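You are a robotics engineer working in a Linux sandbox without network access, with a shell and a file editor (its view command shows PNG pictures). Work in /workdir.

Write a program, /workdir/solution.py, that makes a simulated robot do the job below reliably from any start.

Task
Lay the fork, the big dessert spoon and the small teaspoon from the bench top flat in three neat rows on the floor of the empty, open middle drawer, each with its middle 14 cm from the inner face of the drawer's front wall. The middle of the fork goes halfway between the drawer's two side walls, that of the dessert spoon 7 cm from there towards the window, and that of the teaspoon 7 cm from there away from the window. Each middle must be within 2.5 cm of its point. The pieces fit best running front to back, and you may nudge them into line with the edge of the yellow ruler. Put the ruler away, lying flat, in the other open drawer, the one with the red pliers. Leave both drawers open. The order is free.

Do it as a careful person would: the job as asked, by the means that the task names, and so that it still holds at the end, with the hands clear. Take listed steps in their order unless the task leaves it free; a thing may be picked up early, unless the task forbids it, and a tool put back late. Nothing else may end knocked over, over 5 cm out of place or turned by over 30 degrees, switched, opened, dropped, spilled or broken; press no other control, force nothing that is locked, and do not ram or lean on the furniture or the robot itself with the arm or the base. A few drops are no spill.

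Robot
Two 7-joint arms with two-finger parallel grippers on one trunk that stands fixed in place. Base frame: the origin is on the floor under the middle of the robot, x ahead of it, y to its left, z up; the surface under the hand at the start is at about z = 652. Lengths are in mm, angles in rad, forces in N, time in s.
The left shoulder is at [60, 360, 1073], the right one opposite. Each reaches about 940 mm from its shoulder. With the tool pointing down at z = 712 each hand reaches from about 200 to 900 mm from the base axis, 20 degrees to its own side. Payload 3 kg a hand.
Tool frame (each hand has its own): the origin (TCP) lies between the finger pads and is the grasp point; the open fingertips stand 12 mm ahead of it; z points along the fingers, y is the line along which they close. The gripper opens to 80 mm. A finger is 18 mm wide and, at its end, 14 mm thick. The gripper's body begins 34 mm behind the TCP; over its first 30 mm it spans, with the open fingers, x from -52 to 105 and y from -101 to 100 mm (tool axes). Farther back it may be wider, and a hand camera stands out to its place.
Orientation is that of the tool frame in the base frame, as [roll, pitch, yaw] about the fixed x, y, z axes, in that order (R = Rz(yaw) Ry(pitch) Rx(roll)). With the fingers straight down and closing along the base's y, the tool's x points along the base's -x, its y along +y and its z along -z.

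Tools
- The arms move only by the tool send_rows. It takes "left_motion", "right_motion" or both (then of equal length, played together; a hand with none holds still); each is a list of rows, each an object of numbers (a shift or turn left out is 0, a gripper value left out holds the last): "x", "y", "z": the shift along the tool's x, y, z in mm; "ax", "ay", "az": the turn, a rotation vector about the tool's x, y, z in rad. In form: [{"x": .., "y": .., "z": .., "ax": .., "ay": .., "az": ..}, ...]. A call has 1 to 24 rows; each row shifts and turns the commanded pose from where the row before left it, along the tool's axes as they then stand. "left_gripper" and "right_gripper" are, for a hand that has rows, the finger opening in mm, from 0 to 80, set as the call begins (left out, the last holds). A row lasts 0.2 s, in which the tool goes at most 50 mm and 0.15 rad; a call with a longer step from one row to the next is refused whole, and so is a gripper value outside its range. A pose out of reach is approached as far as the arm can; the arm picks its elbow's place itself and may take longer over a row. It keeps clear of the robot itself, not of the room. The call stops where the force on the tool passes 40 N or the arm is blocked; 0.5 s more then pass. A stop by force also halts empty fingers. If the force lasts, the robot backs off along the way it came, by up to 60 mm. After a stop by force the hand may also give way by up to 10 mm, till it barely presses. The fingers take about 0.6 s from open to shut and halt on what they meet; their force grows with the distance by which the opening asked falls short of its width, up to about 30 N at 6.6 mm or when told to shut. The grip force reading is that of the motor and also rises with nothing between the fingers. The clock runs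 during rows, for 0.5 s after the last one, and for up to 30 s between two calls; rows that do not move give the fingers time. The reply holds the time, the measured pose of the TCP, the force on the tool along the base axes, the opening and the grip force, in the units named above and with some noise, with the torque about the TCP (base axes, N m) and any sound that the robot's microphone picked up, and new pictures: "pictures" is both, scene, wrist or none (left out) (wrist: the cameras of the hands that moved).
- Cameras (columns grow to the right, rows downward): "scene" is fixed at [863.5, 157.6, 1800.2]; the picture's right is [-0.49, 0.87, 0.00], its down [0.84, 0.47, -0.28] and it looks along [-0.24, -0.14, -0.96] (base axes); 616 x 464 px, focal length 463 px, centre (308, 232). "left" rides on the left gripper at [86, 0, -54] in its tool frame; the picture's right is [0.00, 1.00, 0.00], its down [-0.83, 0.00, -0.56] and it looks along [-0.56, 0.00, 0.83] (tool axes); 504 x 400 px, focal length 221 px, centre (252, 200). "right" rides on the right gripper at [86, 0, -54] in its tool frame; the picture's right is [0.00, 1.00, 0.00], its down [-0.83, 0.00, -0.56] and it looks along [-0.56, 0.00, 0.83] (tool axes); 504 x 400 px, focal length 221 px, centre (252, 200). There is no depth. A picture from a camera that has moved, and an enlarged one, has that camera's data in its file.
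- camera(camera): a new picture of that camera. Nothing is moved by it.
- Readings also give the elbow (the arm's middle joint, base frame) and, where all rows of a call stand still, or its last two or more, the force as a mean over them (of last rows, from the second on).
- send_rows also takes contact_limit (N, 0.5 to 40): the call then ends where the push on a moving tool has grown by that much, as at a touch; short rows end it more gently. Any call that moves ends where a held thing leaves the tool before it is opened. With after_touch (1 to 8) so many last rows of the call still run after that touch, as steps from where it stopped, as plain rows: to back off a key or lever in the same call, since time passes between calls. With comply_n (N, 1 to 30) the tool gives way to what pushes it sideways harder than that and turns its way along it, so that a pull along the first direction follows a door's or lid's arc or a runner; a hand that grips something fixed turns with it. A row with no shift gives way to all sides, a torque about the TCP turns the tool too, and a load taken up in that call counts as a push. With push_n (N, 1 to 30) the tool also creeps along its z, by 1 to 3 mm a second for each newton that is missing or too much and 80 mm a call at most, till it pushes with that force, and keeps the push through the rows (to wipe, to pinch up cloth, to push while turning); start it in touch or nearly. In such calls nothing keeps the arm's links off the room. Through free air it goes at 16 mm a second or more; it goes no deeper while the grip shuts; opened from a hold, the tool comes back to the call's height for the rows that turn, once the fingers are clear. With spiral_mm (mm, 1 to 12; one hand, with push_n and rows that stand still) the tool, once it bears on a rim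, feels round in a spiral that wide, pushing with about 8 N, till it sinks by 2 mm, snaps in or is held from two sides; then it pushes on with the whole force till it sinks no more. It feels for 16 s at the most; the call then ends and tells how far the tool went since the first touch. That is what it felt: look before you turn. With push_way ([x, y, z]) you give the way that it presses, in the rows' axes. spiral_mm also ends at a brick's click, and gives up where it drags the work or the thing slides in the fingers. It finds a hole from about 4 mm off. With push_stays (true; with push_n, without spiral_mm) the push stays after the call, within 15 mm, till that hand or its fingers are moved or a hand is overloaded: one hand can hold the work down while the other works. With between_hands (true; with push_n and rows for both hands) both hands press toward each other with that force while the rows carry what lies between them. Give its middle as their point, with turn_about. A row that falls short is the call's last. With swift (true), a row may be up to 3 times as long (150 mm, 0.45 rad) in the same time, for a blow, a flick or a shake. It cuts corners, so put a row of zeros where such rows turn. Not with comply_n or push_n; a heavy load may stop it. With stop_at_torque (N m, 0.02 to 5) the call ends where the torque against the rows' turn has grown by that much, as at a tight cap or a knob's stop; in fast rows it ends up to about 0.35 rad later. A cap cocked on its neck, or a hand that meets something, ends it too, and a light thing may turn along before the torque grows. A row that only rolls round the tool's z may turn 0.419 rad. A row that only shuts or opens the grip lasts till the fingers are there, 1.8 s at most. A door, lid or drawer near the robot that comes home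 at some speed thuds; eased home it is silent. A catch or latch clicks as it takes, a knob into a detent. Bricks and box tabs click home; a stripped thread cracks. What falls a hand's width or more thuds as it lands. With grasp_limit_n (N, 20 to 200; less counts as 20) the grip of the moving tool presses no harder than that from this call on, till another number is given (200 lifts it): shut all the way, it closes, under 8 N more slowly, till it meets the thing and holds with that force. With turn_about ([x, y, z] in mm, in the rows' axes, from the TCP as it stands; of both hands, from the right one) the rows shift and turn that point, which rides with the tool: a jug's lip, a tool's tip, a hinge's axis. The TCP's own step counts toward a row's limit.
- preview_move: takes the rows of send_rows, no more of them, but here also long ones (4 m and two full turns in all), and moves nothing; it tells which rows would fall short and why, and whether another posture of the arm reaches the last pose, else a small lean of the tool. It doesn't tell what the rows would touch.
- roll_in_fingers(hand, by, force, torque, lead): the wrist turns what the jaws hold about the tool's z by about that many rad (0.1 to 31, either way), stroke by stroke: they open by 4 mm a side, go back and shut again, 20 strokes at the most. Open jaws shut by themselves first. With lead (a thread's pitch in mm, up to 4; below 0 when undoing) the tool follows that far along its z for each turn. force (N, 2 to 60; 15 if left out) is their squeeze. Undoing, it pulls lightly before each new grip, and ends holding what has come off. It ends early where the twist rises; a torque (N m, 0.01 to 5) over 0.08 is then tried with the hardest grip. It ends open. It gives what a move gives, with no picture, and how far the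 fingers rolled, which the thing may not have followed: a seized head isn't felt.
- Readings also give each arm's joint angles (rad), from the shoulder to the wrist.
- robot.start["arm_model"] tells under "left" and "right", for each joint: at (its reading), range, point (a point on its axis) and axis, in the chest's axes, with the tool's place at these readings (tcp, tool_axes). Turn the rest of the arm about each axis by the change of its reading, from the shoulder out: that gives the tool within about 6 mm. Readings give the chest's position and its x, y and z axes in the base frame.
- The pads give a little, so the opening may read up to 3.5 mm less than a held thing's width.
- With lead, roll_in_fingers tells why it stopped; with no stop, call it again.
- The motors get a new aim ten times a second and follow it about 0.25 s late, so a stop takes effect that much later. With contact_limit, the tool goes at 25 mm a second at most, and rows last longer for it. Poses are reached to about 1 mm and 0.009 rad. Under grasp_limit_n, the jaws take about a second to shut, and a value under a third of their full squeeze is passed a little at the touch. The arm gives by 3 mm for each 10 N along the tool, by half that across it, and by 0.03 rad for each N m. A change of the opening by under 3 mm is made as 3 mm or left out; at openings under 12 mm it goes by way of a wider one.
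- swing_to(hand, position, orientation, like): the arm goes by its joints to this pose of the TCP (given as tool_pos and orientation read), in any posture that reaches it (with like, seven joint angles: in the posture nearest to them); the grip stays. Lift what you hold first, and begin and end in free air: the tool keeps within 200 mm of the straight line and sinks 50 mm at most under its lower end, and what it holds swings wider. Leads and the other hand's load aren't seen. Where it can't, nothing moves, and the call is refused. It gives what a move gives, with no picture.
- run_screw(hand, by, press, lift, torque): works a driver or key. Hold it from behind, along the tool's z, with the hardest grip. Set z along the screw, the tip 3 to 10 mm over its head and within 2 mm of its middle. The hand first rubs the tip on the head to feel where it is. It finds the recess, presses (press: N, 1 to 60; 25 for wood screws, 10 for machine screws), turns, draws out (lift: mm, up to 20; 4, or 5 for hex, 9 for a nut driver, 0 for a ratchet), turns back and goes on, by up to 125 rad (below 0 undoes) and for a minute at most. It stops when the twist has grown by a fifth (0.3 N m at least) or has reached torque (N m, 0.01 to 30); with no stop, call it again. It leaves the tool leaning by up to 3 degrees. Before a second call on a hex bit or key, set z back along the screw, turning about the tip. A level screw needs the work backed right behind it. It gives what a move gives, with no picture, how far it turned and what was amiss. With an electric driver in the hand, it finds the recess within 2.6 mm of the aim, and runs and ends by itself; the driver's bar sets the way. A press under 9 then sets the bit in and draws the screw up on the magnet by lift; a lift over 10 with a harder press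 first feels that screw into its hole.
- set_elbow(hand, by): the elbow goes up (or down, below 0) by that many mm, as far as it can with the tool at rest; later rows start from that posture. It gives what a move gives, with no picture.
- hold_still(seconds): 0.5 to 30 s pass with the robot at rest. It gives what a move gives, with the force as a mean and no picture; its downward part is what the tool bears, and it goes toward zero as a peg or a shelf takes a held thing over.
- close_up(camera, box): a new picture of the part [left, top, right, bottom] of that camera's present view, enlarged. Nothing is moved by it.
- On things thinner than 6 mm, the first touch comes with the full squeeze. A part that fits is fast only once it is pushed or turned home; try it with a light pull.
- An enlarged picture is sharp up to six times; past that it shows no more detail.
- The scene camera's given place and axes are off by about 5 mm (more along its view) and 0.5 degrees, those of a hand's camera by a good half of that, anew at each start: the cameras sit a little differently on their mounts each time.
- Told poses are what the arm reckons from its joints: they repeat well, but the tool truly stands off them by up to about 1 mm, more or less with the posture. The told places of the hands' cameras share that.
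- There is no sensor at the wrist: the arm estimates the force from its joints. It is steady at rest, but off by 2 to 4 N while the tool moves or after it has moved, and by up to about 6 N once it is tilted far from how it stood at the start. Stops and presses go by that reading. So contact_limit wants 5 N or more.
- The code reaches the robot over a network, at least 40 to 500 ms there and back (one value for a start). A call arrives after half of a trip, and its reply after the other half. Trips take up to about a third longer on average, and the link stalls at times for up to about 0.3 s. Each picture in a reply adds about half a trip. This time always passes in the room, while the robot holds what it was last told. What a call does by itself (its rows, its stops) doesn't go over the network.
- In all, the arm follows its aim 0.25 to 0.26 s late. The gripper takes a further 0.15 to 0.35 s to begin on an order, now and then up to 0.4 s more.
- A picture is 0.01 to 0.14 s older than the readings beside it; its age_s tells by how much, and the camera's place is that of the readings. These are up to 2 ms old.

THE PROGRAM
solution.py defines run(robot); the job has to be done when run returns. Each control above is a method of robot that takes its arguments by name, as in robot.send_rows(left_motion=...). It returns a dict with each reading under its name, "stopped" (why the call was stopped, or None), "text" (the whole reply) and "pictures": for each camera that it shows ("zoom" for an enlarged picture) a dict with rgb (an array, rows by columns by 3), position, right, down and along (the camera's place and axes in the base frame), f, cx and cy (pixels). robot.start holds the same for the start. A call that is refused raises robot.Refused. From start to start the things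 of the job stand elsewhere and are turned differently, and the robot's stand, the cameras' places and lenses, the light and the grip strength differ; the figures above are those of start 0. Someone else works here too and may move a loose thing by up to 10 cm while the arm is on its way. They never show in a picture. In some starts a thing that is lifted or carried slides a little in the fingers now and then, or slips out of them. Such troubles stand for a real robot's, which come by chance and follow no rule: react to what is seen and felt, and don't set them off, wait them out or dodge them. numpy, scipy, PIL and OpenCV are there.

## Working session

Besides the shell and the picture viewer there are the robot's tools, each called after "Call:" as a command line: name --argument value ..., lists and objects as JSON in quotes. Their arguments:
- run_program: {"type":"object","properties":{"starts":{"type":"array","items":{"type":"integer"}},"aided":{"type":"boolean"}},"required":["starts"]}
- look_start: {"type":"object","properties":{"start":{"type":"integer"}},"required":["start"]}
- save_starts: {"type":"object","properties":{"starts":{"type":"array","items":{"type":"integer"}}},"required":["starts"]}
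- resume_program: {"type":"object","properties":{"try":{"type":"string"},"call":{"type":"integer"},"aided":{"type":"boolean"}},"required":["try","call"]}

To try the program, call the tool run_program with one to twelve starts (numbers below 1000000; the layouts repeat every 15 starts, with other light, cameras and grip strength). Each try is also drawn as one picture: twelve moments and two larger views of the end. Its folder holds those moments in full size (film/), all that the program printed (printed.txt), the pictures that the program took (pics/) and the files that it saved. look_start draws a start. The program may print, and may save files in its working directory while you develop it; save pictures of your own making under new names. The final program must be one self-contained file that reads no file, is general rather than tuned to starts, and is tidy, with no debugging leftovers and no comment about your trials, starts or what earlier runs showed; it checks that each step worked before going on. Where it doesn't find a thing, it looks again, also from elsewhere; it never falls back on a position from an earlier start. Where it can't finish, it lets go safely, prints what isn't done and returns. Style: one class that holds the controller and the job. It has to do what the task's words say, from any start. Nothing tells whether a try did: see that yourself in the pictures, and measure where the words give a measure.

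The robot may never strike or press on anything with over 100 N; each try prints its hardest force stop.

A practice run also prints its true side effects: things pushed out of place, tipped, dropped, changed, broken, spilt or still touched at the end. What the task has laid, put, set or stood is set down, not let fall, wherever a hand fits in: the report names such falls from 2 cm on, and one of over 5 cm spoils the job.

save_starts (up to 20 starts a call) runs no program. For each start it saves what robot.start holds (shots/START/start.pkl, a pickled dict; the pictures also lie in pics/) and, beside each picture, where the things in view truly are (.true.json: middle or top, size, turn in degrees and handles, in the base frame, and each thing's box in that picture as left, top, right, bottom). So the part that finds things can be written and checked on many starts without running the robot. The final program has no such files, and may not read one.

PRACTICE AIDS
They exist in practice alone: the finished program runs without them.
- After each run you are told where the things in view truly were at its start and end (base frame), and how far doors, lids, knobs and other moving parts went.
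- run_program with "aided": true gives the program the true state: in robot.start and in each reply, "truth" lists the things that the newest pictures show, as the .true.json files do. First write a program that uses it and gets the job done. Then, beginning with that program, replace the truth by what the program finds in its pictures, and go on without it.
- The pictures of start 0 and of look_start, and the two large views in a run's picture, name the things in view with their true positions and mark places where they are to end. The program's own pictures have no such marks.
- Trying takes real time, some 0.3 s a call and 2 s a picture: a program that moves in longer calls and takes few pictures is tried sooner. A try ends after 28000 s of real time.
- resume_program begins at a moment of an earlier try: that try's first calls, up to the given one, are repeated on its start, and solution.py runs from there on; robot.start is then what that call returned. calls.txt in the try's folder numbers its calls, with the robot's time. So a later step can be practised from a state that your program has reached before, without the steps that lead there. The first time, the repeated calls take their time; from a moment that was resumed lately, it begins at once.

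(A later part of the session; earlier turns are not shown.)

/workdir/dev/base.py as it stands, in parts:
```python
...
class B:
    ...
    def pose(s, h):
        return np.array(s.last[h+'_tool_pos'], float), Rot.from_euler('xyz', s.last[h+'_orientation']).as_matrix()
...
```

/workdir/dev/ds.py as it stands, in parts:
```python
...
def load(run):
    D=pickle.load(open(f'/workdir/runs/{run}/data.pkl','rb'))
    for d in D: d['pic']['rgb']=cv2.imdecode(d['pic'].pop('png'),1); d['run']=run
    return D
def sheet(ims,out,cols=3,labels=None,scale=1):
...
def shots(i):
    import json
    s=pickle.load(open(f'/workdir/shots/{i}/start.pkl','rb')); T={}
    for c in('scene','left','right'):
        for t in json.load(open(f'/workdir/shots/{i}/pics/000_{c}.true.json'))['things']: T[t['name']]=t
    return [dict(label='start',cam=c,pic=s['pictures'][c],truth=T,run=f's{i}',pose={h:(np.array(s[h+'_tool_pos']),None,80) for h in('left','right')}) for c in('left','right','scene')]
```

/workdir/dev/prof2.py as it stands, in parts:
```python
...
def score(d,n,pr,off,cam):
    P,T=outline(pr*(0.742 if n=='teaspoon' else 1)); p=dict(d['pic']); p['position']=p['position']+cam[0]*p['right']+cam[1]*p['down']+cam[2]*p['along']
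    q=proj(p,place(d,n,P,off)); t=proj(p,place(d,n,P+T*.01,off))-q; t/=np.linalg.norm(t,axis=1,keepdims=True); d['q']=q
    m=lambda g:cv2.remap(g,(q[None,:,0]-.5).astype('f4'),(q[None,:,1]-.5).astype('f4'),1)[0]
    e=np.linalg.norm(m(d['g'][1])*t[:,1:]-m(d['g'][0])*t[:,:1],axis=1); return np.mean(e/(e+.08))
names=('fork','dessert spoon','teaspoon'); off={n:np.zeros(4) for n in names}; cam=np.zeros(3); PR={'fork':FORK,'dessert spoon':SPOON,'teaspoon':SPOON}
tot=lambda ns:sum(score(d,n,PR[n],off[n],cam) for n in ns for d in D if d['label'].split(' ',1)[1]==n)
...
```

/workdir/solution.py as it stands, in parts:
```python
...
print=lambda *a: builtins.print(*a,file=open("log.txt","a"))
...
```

View /tmp/a.png

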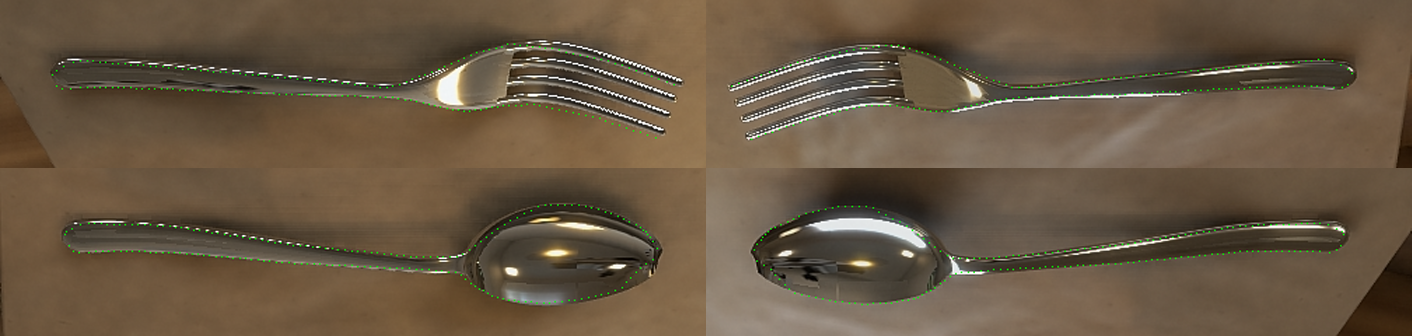

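View /tmp/b.png

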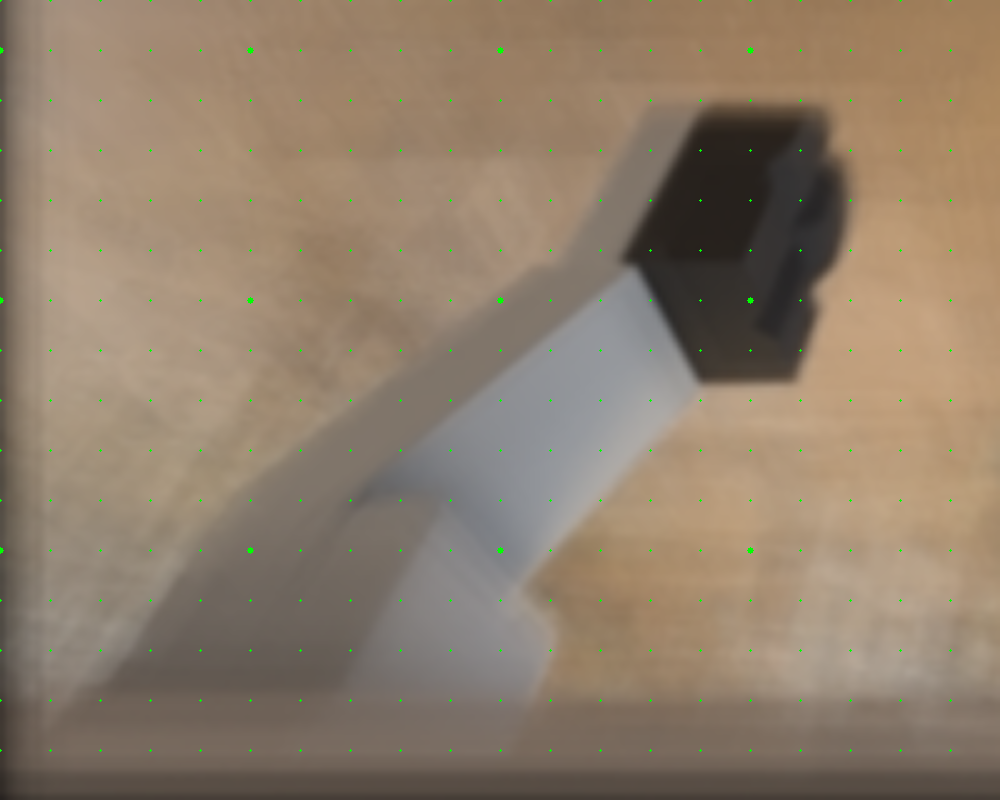

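```bash
cd /workdir/dev; python3 -c "
import numpy as np
a=np.array([-0.563,0,0.8264]);d=np.array([-0.8264,0,-0.563]);r=np.array([0,1,0.]);o=np.array([86,0,-54.])
for u,v,x in[(165,261,9),(140,261,9),(130,261,9),(125,292,9),(112,292,9),(140,316,-9),(159,316,-9),(163,303,-9),(169,280,-9),(45,340,10),(22,376,11),(104,357,-10),(105,378,-10)]:
    ray=a+r*(u-252)/220.8+d*(v-200)/220.8; print(u,v,np.round(o+ray*(x-86)/ray[0],1))
"
cat > vis.py <<'EOF'
import itertools
from types import SimpleNamespace

import cv2
import numpy as np
from scipy.spatial.transform import Rotation

# ---------------------------------------------------------------- shapes (mm)

# A thing's rim from its handle end to its head, as it lies: (along, half width, height).
FORK_RIM = np.array([(-96.5, 1.5, 2), (-93.5, 4.2, 2), (-88, 5.4, 1), (-55, 4.8, 2), (-20, 3.4, 5.5), (12, 2.1, 8.5),
                     (20, 4.3, 7), (30, 8.6, 5), (38, 11.6, 3), (50, 12.3, 1), (62, 11.6, 2), (79, 11.4, 9),
                     (96.5, 10.8, 20)])
SPOON_RIM = np.array([(-93.5, 1.5, 1.5), (-91, 4.4, 2), (-86, 5.7, 1), (-60, 5.4, 1.5), (-20, 3.7, 8), (20, 2.4, 13.5),
                      (32, 3.1, 14), (37, 8.2, 13.5), (45, 14.8, 12), (55, 19, 10), (65, 19.5, 9.5), (75, 17.3, 9.5),
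                      (85, 12.4, 9.5), (92, 5.4, 8), (94.5, 1.2, 8)])
RULER_RIM = np.array([(-156, 0, 3), (-156, 17, 3), (156, 17, 3), (156, 0, 3)], float)
RIMS = {"fork": FORK_RIM, "dessert spoon": SPOON_RIM, "teaspoon": 0.742 * SPOON_RIM, "ruler": RULER_RIM}
CUTLERY = ("fork", "dessert spoon", "teaspoon")

# A drawer's own frame: origin on its floor, at the middle of the front wall's inner face, x to the back.
HALF_INSIDE, WALL, WALL_HEIGHT = 190, 12, 73
PANEL_FRONT, PANEL_BACK, PANEL_HALF, PANEL_HEIGHT = -31, -11, 208, 103
BENCH_HEIGHT, BENCH_THICKNESS, FLOOR_UNDER_BENCH = 800, 43, 148

# One finger in the tool frame, y counted outward from its gripping face: the pad's edge, the whole silhouette.
PAD_EDGE = np.array([(9, 0.3, 10.7), (9, 11.8, 10.7), (9, 13.8, -4), (-9, 11, -3.4), (-9, 2.3, -3.4)])
FINGER = np.array([(9, -3, 14), (9, 20, 14), (9, 24, -2), (10, 40, -18), (11, 42, -34), (-10, 12, -32),
                   (-10, 10, -18), (-9, -1, -6), (-9, -5, 14)])


def polyline(corners, pitch):
    """Points about `pitch` apart along a chain of corners, and the direction at each."""
    points, ways = [], []
    for a, b in zip(corners[:-1], corners[1:]):
        a, b = np.array(a, float), np.array(b, float)
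        length = np.linalg.norm(b - a)
        n = max(1, round(length / pitch))
        points += [a + (b - a) * (k + 0.5) / n for k in range(n)]
        ways += [(b - a) / length] * n
    return np.array(points), np.array(ways)


def edge_model(chains, pitch, halo=0.0):
    """Edges to look for. With a halo, edges that far outside the chains count against a match."""
    points, ways = (np.vstack(part) for part in zip(*(polyline(chain, pitch) for chain in chains)))
    weights = np.ones(len(points))
    if halo:
        weights += 2 * ways[:, 1] ** 2
        outward = np.cross([0, 0, 1], ways)
        points, ways = np.vstack([points, points + halo * outward]), np.vstack([ways, ways])
        weights = np.concatenate([weights, -0.7 * weights])
    return SimpleNamespace(points=points, ways=ways, weights=weights)


def rim_model(rim, pitch=5):
    return edge_model([rim, rim[::-1] * [1, -1, 1]], pitch, halo=7)


def drawer_model():
    across = [[(x, -half, z), (x, half, z)] for x, half, z in
              [(PANEL_FRONT, PANEL_HALF, PANEL_HEIGHT), (PANEL_BACK, PANEL_HALF, PANEL_HEIGHT),
               (PANEL_BACK, HALF_INSIDE, WALL_HEIGHT), (0, HALF_INSIDE, 0)]]
    side = [[(0, HALF_INSIDE + WALL, WALL_HEIGHT), (230, HALF_INSIDE + WALL, WALL_HEIGHT)],
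            [(0, HALF_INSIDE + WALL, WALL_HEIGHT), (230, HALF_INSIDE + WALL, WALL_HEIGHT)],
            [(230, HALF_INSIDE, 0), (0, HALF_INSIDE, 0), (0, HALF_INSIDE, WALL_HEIGHT)],
            [(PANEL_FRONT, PANEL_HALF, PANEL_HEIGHT), (PANEL_BACK, PANEL_HALF, PANEL_HEIGHT),
             (PANEL_BACK, PANEL_HALF, WALL_HEIGHT)]]
    return edge_model(across + side + [np.array(chain) * [1, -1, 1] for chain in side], 20)


MODELS = {name: rim_model(rim) for name, rim in RIMS.items()}
DRAWER_MODEL = drawer_model()
BENCH_MODEL = edge_model([[(0, -250, z), (0, 250, z)] for z in (0, -BENCH_THICKNESS)], 12)

# ---------------------------------------------------------------- geometry


def wrap(angle, centre=0.0):
    return (angle - centre + np.pi) % (2 * np.pi) - np.pi + centre


def turned(points, yaw):
    """Points (..., 3) turned about the vertical; yaw may be an array that broadcasts against them."""
    c, s = np.cos(yaw), np.sin(yaw)
    x, y, z = np.moveaxis(np.asarray(points, float), -1, 0)
    return np.stack(np.broadcast_arrays(c * x - s * y, s * x + c * y, z), -1)


def to_base(pose, points):
    """Points given in the frame pose = (x, y, z, yaw), in the base frame."""
    return turned(points, pose[3]) + pose[:3]


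def to_local(pose, points):
    return turned(np.asarray(points, float) - pose[:3], -pose[3])


def grid(*axes):
    return np.array(list(itertools.product(*axes)), float)

# ---------------------------------------------------------------- vision


def edge_field(channels, knee):
    """Edge direction as a doubled-angle vector, of length near 1 where the gradient is well over the knee."""
    gy, gx = np.gradient(cv2.GaussianBlur(channels, (0, 0), 0.6).reshape(*channels.shape[:2], -1), axis=(0, 1))
    xx, xy, yy = (gx * gx).mean(2), (gx * gy).mean(2), (gy * gy).mean(2)
    return np.dstack([xx - yy, 2 * xy]) / (xx + yy + knee ** 2)[..., None]


def make_view(picture, tcp, axes, opening, camera_shift):
    """A hand camera's picture with its edge fields and the mask of what the hand leaves in sight."""
    logs = np.log(picture["rgb"].astype(np.float32) + 12)
    red, green, blue = np.moveaxis(cv2.GaussianBlur(logs, (0, 0), 0.8), 2, 0)
    yellow = (green - blue) - 1.3 * np.abs(red - green)
    view = SimpleNamespace(
        origin=picture["position"] + axes @ camera_shift, f=picture["f"],
        axes=np.array([picture["right"], picture["down"], picture["along"]]),
        centre=np.array([picture["cx"], picture["cy"]]) - 0.5, tcp=tcp, tool_axes=axes, opening=opening,
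        red=(red - green) - 1.3 * np.abs(green - blue) > 0.45, yellow=yellow,
        fields={"wood": edge_field(logs, 0.03), "steel": edge_field(logs, 0.06), "yellow": edge_field(yellow, 0.05)})
    view.clear = np.ones(yellow.shape, np.float32)
    for side in (1, -1):
        finger = (FINGER + [0, opening / 2, 0]) * [1, side, 1]
        cv2.fillPoly(view.clear, [project(view, tcp + finger @ axes.T).round().astype(np.int32)], 0)
    view.clear[int(project(view, tcp + axes @ [20, 0, -32])[1]):] = 0
    return view


def project(view, points):
    seen = (points - view.origin) @ view.axes.T
    return view.centre + view.f * seen[..., :2] / np.maximum(seen[..., 2:], 1.0)


def on_plane(view, pixels, height):
    """Where the rays through these pixels meet a level plane."""
    rays = np.column_stack([(pixels - view.centre) / view.f, np.ones(len(pixels))]) @ view.axes
    return view.origin + rays * (height - view.origin[2]) / np.minimum(rays[:, 2:], -0.05)


def layer(view, kind, blur=0.0, mask=None):
    """An edge field together with where it can be trusted, ready for match()."""
    mask = view.clear if mask is None else mask
    field = np.dstack([view.fields[kind] * mask[..., None], mask]).astype(np.float32)
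    return view, cv2.GaussianBlur(field, (0, 0), blur) if blur else field


def match(layers, points, ways, weights):
    """How well each of a batch of placed edge models lies on the pictures' edges, and its share in sight."""
    score = sight = 0.0
    for view, field in layers:
        at = project(view, points).astype(np.float32)
        du, dv = np.moveaxis(project(view, points + ways) - at, -1, 0)
        found = cv2.remap(field, at[..., 0], at[..., 1], cv2.INTER_LINEAR)
        agree = (found[..., 0] * (dv * dv - du * du) - found[..., 1] * 2 * du * dv) / (du * du + dv * dv + 1e-9)
        score, sight = score + agree @ weights, sight + found[..., 2] @ weights.clip(0)
    whole = len(layers) * weights.clip(0).sum()
    return score / np.maximum(0.7 * sight + 0.3 * whole, 0.6 * whole), sight / whole


def match_poses(layers, model, poses):
    results = []
    for part in np.array_split(poses, 1 + len(poses) // 2000):
        yaw = part[:, 3:]
        results.append(match(layers, turned(model.points, yaw) + part[:, None, :3], turned(model.ways, yaw),
                             model.weights))
    return (np.concatenate(column) for column in zip(*results))


def refine(layers, model, poses, steps, scales):
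    """Pattern search from each pose; steps = (along, across, up, yaw) in the model's own frame."""
    moves = grid(*[(0, -step, step) if step else (0,) for step in steps])
    for scale in scales:
        trials = np.repeat(poses[:, None], len(moves), 1)
        trials[..., :3] += turned(scale * moves[:, :3], poses[:, 3:])
        trials[..., 3] += scale * moves[:, 3]
        scores, _ = match_poses(layers, model, trials.reshape(-1, 4))
        poses = trials[np.arange(len(poses)), scores.reshape(len(poses), -1).argmax(1)]
    return poses


def best_apart(poses, scores, count, reach):
    """The best poses, none within `reach` mm and 0.2 rad of a better one."""
    poses, kept = poses[np.argsort(-scores)], []
    while len(poses) and len(kept) < count:
        kept.append(poses[0])
        poses = poses[(np.linalg.norm(poses[:, :2] - poses[0, :2], axis=1) > reach)
                      | (np.abs(wrap(poses[:, 3] - poses[0, 3])) > 0.2)]
    return np.array(kept)


def fit_furniture(views, model, starts, steps):
    """The pose of a piece of furniture that fits the views best, from a grid of starts, and its score."""
    coarse, sharp = ([layer(view, "wood", blur) for view in views] for blur in (2.0, 0))
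    scores, _ = match_poses(coarse, model, starts)
    poses = refine(coarse, model, best_apart(starts, scores, 12, 8), steps, (1, 1, 0.5))
    poses = refine(sharp, model, poses, steps, (0.5, 0.5, 0.25, 0.25, 0.12))
    scores, _ = match_poses(sharp, model, poses)
    return poses[scores.argmax()], scores.max()


def camera_offset(views):
    """Where a hand's camera truly sits, against its told place (tool axes), by where it sees the finger pads."""
    def score(shifts, blur):
        total = 0.0
        for view in views:
            pads = edge_model([(PAD_EDGE + [0, view.opening / 2, 0]) * [1, side, 1] for side in (1, -1)], 1.5)
            points = view.tcp + (pads.points - shifts[:, None]) @ view.tool_axes.T
            total += match([layer(view, "steel", blur, np.ones_like(view.clear))], points,
                           pads.ways @ view.tool_axes.T, pads.weights)[0]
        return total / len(views)

    shifts = grid(*[np.arange(-7, 7.1, 1.0)] * 3)
    shifts = shifts[score(shifts, 1.0).argmax()] + grid(*[np.arange(-1, 1.1, 0.25)] * 3)
    scores = score(shifts, 0)
    return shifts[scores.argmax()], scores.max()


def sightings(view, mask, name, height):
    """The likeliest poses of a thing on a level surface that the mask shows, as (score, sight, pose)."""
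    kind, model = "yellow" if name == "ruler" else "steel", MODELS[name]
    broad = layer(view, kind, 2.5, mask)[1]
    strength = np.hypot(broad[..., 0], broad[..., 1])
    rows, columns = np.nonzero(strength[::3, ::3] > 0.25)
    if not len(rows):
        return []
    pixels = 3.0 * np.column_stack([columns, rows])
    normal = 0.5 * np.arctan2(broad[3 * rows, 3 * columns, 1], broad[3 * rows, 3 * columns, 0])
    spots = on_plane(view, pixels, height + 5)
    ways = on_plane(view, pixels + np.column_stack([-np.sin(normal), np.cos(normal)]), height + 5) - spots
    yaws = np.arctan2(ways[:, 1], ways[:, 0])
    spots[:, 2] = height
    anchor = np.array([0, 17, 0] if name == "ruler" else [-20, 0, 0])
    starts = np.vstack([np.column_stack([spots - turned(anchor, yaw), yaw]) for yaw in (yaws, yaws + np.pi)])
    coarse, sharp = [layer(view, kind, 1.8, mask)], [layer(view, kind, 0, mask)]
    poses = best_apart(starts, next(match_poses(coarse, model, starts)), 24, 14)
    poses = refine(coarse, model, poses, (4, 1.5, 0, 0.02), (2, 2, 1, 1, 1))
    poses = refine(sharp, model, poses, (4, 1.5, 0, 0.02), (1, 0.5, 0.5, 0.25, 0.25))
    return sorted(zip(*match_poses(sharp, model, poses), poses), key=lambda found: -found[0])
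EOF
cat > tv.py <<'EOF'
from ds import *
from vis import *
import time
def mk(d,shift=np.zeros(3)):
    p,R,w=d['pose'][d['cam']]
    if R is None: R=np.diag([-1.,1,-1])
    return make_view(d['pic'],p,R,w,shift)
def tdraw(d):
    c=d['truth']['silverware drawer inside' if d['cam']=='left' else 'tool drawer inside']['top']; return np.array([c[0]-160,c[1],652,0])
def draw(im,v,P,col=(0,255,0)):
    for q in project(v,P): cv2.circle(im,(int(round(q[0])),int(round(q[1]))),0,col,-1)
if __name__=='__main__':
  np.set_printoptions(precision=2,suppress=True,linewidth=170)
  ims=[]
  for run in('003_start1','003_start3'):
    D=load(run)
    for cam in('left','right'):
        ds=[d for d in D if d['cam']==cam and d['label'][:6] in('drawer','bench')]
        t=time.time(); sh,sc=camera_offset([mk(d) for d in ds[:3]]); print(run,cam,sh,sc,[camera_offset([mk(d)])[0] for d in ds],time.time()-t)
        vs=[mk(d,sh) for d in ds]; T=tdraw(ds[0]); t=time.time()
        e,s=fit_furniture(vs,BENCH_MODEL,grid(np.arange(480,800,4),[T[1]],[800],np.arange(-.3,.31,.02)),(3,0,4,.01)); print('  bench',e-T-[270,0,148,0],s,time.time()-t)
        st=grid(np.arange(-400,-150,5),np.arange(-200,201,5),[-148],[0]); st=np.column_stack([to_base(e,st[:,:3]),st[:,3]+e[3]])
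        for sub in(vs[:1],vs[:3]):
            t=time.time(); p,s=fit_furniture(sub,DRAWER_MODEL,st,(3,3,0,.005)); print('  drawer',p-T,s,time.time()-t)
        im=ds[2]['pic']['rgb'].copy(); im[vs[2].clear==0]//=2; draw(im,vs[2],to_base(p,DRAWER_MODEL.points)); draw(im,vs[2],to_base(e,BENCH_MODEL.points)); im[vs[2].red]=(255,0,255); ims.append(im)
  sheet(ims[:3],'/tmp/a.png',3)
EOF
python3 tv.py
```

```text
165 261 [  9.  -38.3  11.3]
140 261 [  9.  -49.4  11.3]
130 261 [  9.  -53.8  11.3]
125 292 [  9.  -48.8  -3.8]
112 292 [  9.  -53.8  -3.8]
140 316 [ -9.  -48.3  -3.4]
159 316 [ -9.  -40.1  -3.4]
163 303 [ -9.  -40.4   2.5]
169 280 [ -9.  -41.4  14.6]
45 340 [ 10.  -65.5 -21.2]
22 376 [ 11.  -63.9 -30.8]
104 357 [-10.  -55.9 -18.5]
105 378 [-10.  -52.  -24.9]
003_start1 left [ 6.25  4.5  -6.5 ] 0.46467653507383416 [array([ 6.25, -1.25, -7.  ]), array([ 6.25,  4.5 , -6.5 ]), array([ 6.25,  4.25, -6.25]), array([ 6.25,  4.25, -6.75])] 0.47118449211120605
  bench [-2.75  0.    3.    0.  ] 0.752641464813712 0.14993977546691895
  drawer [ 2.58  2.59  3.   -0.  ] 0.6743594322254168 0.10168147087097168
  drawer [ 2.6  -0.02  3.   -0.  ] 0.6399028116521158 0.26697802543640137
003_start1 right [ 4.5  4.5 -1.5] 0.47413947726434885 [array([ 4.5 ,  4.5 , -1.25]), array([ 4.5,  4.5, -1.5]), array([4.5 , 3.75, 0.25]), array([ 4.75,  4.5 , -1.75])] 0.36612415313720703
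  bench [-3.5   0.    8.    0.01] 0.6850053309186789 0.1388099193572998
  drawer [-0.04 -2.35  8.    0.01] 0.6131242726479639 0.09555983543395996
  drawer [ 0.15 -2.07  8.    0.01] 0.5853404881744265 0.24830079078674316
003_start3 left [ 6.5  2.  -5.5] 0.4468180505001496 [array([ 6.75,  2.25, -5.5 ]), array([ 6.5,  2. , -5.5]), array([ 6.75,  2.5 , -5.75]), array([ 6.5,  1.5, -5.5])] 0.37397074699401855
  bench [-3.89 -0.   10.48 -0.  ] 0.713730246728091 0.14880657196044922
  drawer [ 4.48  3.47 10.48 -0.01] 0.7503732219717442 0.08067607879638672
  drawer [ 4.11  2.86 10.48 -0.  ] 0.6212362076728212 0.23254632949829102
003_start3 right [ 3.   -0.5   0.75] 0.45900636799797695 [array([ 3.25, -0.75,  0.75]), array([ 3.25, -0.75,  0.5 ]), array([-0.5, -3. ,  3.5]), array([ 2.5 , -0.75,  1.25])] 0.3620116710662842
  bench [-4.25  0.   11.   -0.  ] 0.6892206608084843 0.12814831733703613
  drawer [ 1.75  1.43 11.    0.  ] 0.6128815399885107 0.08301830291748047
  drawer [ 5.59  1.18 11.    0.  ] 0.5652361507048831 0.2534456253051758
```

View /tmp/a.png

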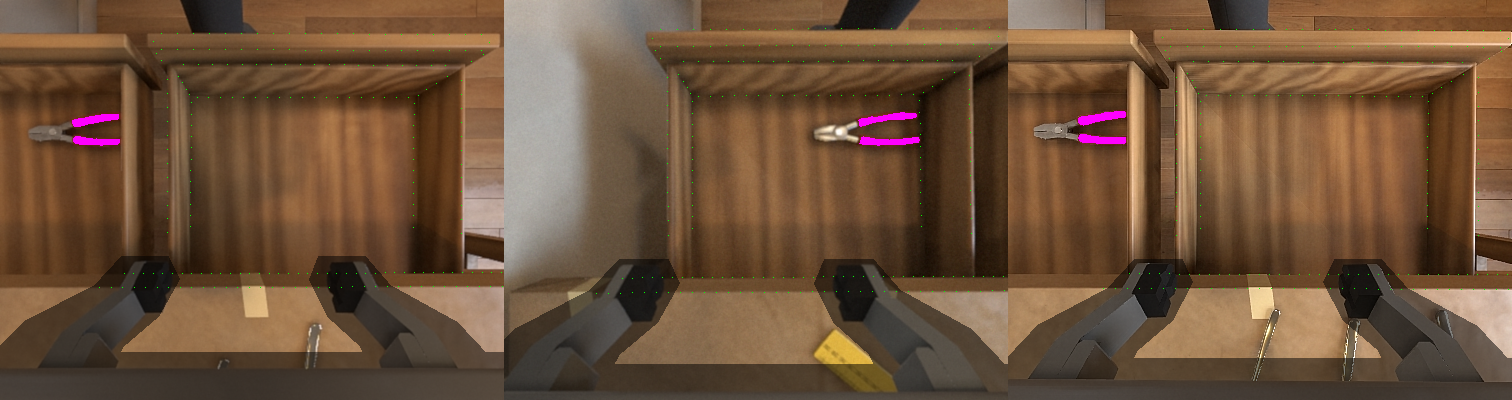

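```bash
cd /workdir/dev; python3 - <<'EOF'
s=open('vis.py').read()
a=s.index('PAD_EDGE = '); b=s.index('def polyline')
s=s[:a]+'''PAD_EDGES = [[(9, 0, 11.3), (9, 9, 11.3), (9, 9, -3.7), (-9, 8.6, -3.5), (-9, 0, -3.5), (-9, 0, 2.5)],
             [(9, 9, 11.3), (9, 13.8, 11.3), (9, 13.8, -3.8)]]
FINGER = np.array([(9, -4, 13.5), (9, 16, 13.5), (9, 17, -2), (10, 28, -19), (11, 28, -34), (-10, 9, -29),
                   (-10, 12, -18), (-9, -2, -6), (-9, -2, 15)])


'''+s[b:]
s=s.replace("edge_model([(PAD_EDGE + [0, view.opening / 2, 0]) * [1, side, 1] for side in (1, -1)], 1.5)","""edge_model([(np.array(chain) + [0, view.opening / 2, 0]) * [1, side, 1]
                               for chain in PAD_EDGES for side in (1, -1)], 1.5)""")
s=s.replace("[20, 0, -32]","[20, 0, -33.2]")
open('vis.py','w').write(s)
EOF
python3 tv.py; python3 -c "
from tv import *
A=np.array([[*camera_offset([mk(d)])[0],camera_offset([mk(d)])[1]] for i in range(15) for d in shots(i)[:2]]); print(A.mean(0),A.std(0),A.min(0),A.max(0))
"
cat > tv2.py <<'EOF'
from tv import *
import sys
np.set_printoptions(precision=1,suppress=True,linewidth=170)
for run in sys.argv[1:]:
    D=load(run); sh={c:camera_offset([mk(d) for d in D if d['cam']==c and d['label'][:6]=='drawer'])[0] for c in('left','right')}
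    for i,d in enumerate(D):
        if d['label'][:4] not in('benc','hove','laid','fina'): continue
        v=mk(d,sh[d['cam']]); o=''
        for n in (CUTLERY if d['cam']=='left' else ['ruler']):
            h=652 if d['label'][:4] in('laid','fina') else 800
            t=d['truth'][n]; T=np.array([*t['centre'][:2],h,np.radians(t['yaw'])])
            F=sightings(v,v.clear,n,h)
            isT=lambda p:np.linalg.norm(p[:2]-T[:2])<12 and abs(wrap((p[3]-T[3])*(2 if n=='ruler' else 1)))<.15 and abs(t['centre'][2]-h)<30
            g=[f for f in F if isT(f[2])]; b=[f for f in F if np.linalg.norm(f[2][:2]-T[:2])>25 or abs(wrap((f[2][3]-T[3])*(2 if n=='ruler' else 1)))>.3 or abs(t['centre'][2]-h)>30]
            o+=f' | {n[:4]} '+(f'{g[0][0]:.2f} s{g[0][1]:.1f} {to_local(T,g[0][2][:3])[:2]}' if g else '--')+f' /{b[0][0] if b else 0:.2f}'
        print(i,d['label'][:9],d['label'][-3:],o)
EOF
time python3 tv2.py 003_start1
```

```text
003_start1 left [ 4.5   1.75 -5.25] 0.7483165530925637 [array([ 4. ,  1.5, -5.5]), array([ 4.75,  2.  , -5.5 ]), array([ 4.5,  1.5, -5. ]), array([ 4.5,  2. , -5.5])] 0.5128095149993896
  bench [-1.25  0.    0.    0.  ] 0.7569735973066143 0.13083529472351074
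  drawer [ 3.   -0.35  0.   -0.  ] 0.6778059210617711 0.10912442207336426
  drawer [ 2.99 -3.35  0.   -0.  ] 0.64122870726002 0.26529908180236816
003_start1 right [-1.25  4.    3.  ] 0.7266925107243883 [array([-1.5 ,  4.25,  3.  ]), array([-1.25,  4.25,  2.75]), array([-1.5,  3.5,  3.5]), array([-1.25,  4.25,  2.75])] 0.44036197662353516
  bench [ 0.5   0.   -0.52  0.  ] 0.745357172373435 0.14025139808654785
  drawer [ 1.53 -3.65 -0.52  0.01] 0.6183977572138356 0.09424757957458496
  drawer [ 2.02 -2.86 -0.52  0.  ] 0.6220992006101382 0.2248225212097168
003_start3 left [ 1.    1.75 -1.  ] 0.6896784004702289 [array([ 1.25,  1.75, -1.  ]), array([ 1. ,  1.5, -1. ]), array([ 1.25,  2.25, -1.5 ]), array([ 0.75,  1.75, -1.25])] 0.4886817932128906
  bench [ 0.25  0.   -1.48 -0.  ] 0.7927902230427111 0.14514541625976562
  drawer [ 3.24 -1.27 -1.48 -0.  ] 0.754873552344575 0.0928487777709961
  drawer [ 3.49 -2.01 -1.48 -0.  ] 0.6910253837709291 0.24173831939697266
003_start3 right [-2.5 -0.5  5. ] 0.7511738169173862 [array([-2.25, -0.75,  5.  ]), array([-2.75, -0.75,  5.  ]), array([-2.25, -0.25,  4.75]), array([-2.75, -0.75,  5.25])] 0.47165870666503906
  bench [-0.5   0.    0.52 -0.  ] 0.7901135683790945 0.13674569129943848
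  drawer [ 1.64 -0.83  0.52  0.  ] 0.6590265995597159 0.09066367149353027
  drawer [1.64 1.45 0.52 0.  ] 0.6386486303230229 0.23735809326171875
[-0.475       0.55833333 -0.34166667  0.76723478] [2.28249681 1.84015775 2.53926116 0.03019051] [-4.75       -2.75       -5.5         0.68412805] [5.         4.         5.25       0.81740359]
6 bench nch  | fork -- /0.52 | dess 0.48 s1.0 [ 4.5 -1.1] /0.38 | teas -- /0.48
7 bench nch  | rule 0.78 s1.0 [ 0.2 -0.5] /0.56
8 hover for 910  | fork 0.53 s1.0 [ 3.4 -1.6] /0.60 | dess 0.45 s1.0 [ 2.8 -0. ] /0.52 | teas 0.43 s1.0 [ 3.2 -1.8] /0.54
9 hover for 850  | fork 0.62 s1.0 [ 1.8 -0.8] /0.51 | dess 0.37 s1.0 [6.3 0.7] /0.45 | teas 0.49 s0.8 [ 2.2 -1. ] /0.52
15 laid fork 760  | fork 0.62 s1.0 [-1.5 -0. ] /0.57 | dess -- /0.50 | teas -- /0.56
16 laid fork 910  | fork -- /0.60 | dess -- /0.54 | teas -- /0.57
17 hover des 910  | fork -- /0.43 | dess 0.56 s1.0 [ 4.5 -1.2] /0.39 | teas -- /0.45
18 hover des 850  | fork -- /0.43 | dess 0.46 s1.0 [9.6 0.4] /0.40 | teas -- /0.50
24 laid dess 760  | fork 0.57 s0.9 [-0.  -0.7] /0.63 | dess 0.49 s1.0 [10.1 -1.2] /0.51 | teas -- /0.51
25 laid dess 910  | fork -- /0.57 | dess 0.51 s1.0 [-1.4 -1.2] /0.46 | teas -- /0.52
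26 hover tea 910  | fork -- /0.46 | dess -- /0.37 | teas 0.42 s1.0 [ 3.9 -0.6] /0.44
27 hover tea 850  | fork -- /0.42 | dess -- /0.41 | teas 0.49 s1.0 [ 2.8 -0.9] /0.49
35 final nal  | fork -- /0.58 | dess 0.61 s1.0 [-3.3 -0.5] /0.49 | teas -- /0.53
36 hover rul 910  | rule 0.71 s0.8 [0.3 1. ] /0.59
37 hover rul 850  | rule 0.58 s0.5 [-3.2 -1. ] /0.44
38 hover rul 850  | rule 0.63 s0.5 [-1.2 -0.7] /0.45
41 hover rul 910  | rule 0.60 s0.6 [-3.  -1.3] /0.48
42 hover rul 850  | rule 0.59 s0.6 [-3.3 -1.2] /0.47
45 hover rul 910  | rule 0.63 s0.7 [-3.6 -1.3] /0.56
46 hover rul 850  | rule 0.63 s0.7 [-3.4 -1.2] /0.56
49 final nal  | rule -- /0.17
real	0m8.658s
user	0m8.487s
sys	0m0.842s
```

```bash
cd /workdir/dev; cat > tv3.py <<'EOF'
from tv import *
D=load('003_start1'); sh=camera_offset([mk(d) for d in D if d['cam']=='left' and d['label'][:6]=='drawer'])[0]
ims=[]
for i,h in((6,800),(8,800),(25,652)):
    d=D[i]; v=mk(d,sh); im=cv2.resize(d['pic']['rgb'],None,fx=2,fy=2,interpolation=cv2.INTER_CUBIC)
    for n,c in zip(CUTLERY,((0,255,0),(0,255,255),(255,0,255))):
        p=sightings(v,v.clear,n,h)[0][2]; m=MODELS[n]
        for q in project(v,to_base(p,m.points[m.weights>0])): cv2.circle(im,(int(round(2*q[0]+.5)),int(round(2*q[1]+.5))),0,c,-1)
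    f=v.fields['steel']; g=cv2.resize((np.hypot(f[...,0],f[...,1])*255).astype('u1'),None,fx=2,fy=2)
    ims.append((im[80:620,260:760],g[80:620,260:760]))
sheet([a for a,b in ims]+[b for a,b in ims],'/tmp/a.png',3)
EOF
python3 tv3.py
```

```text
(no output)
```

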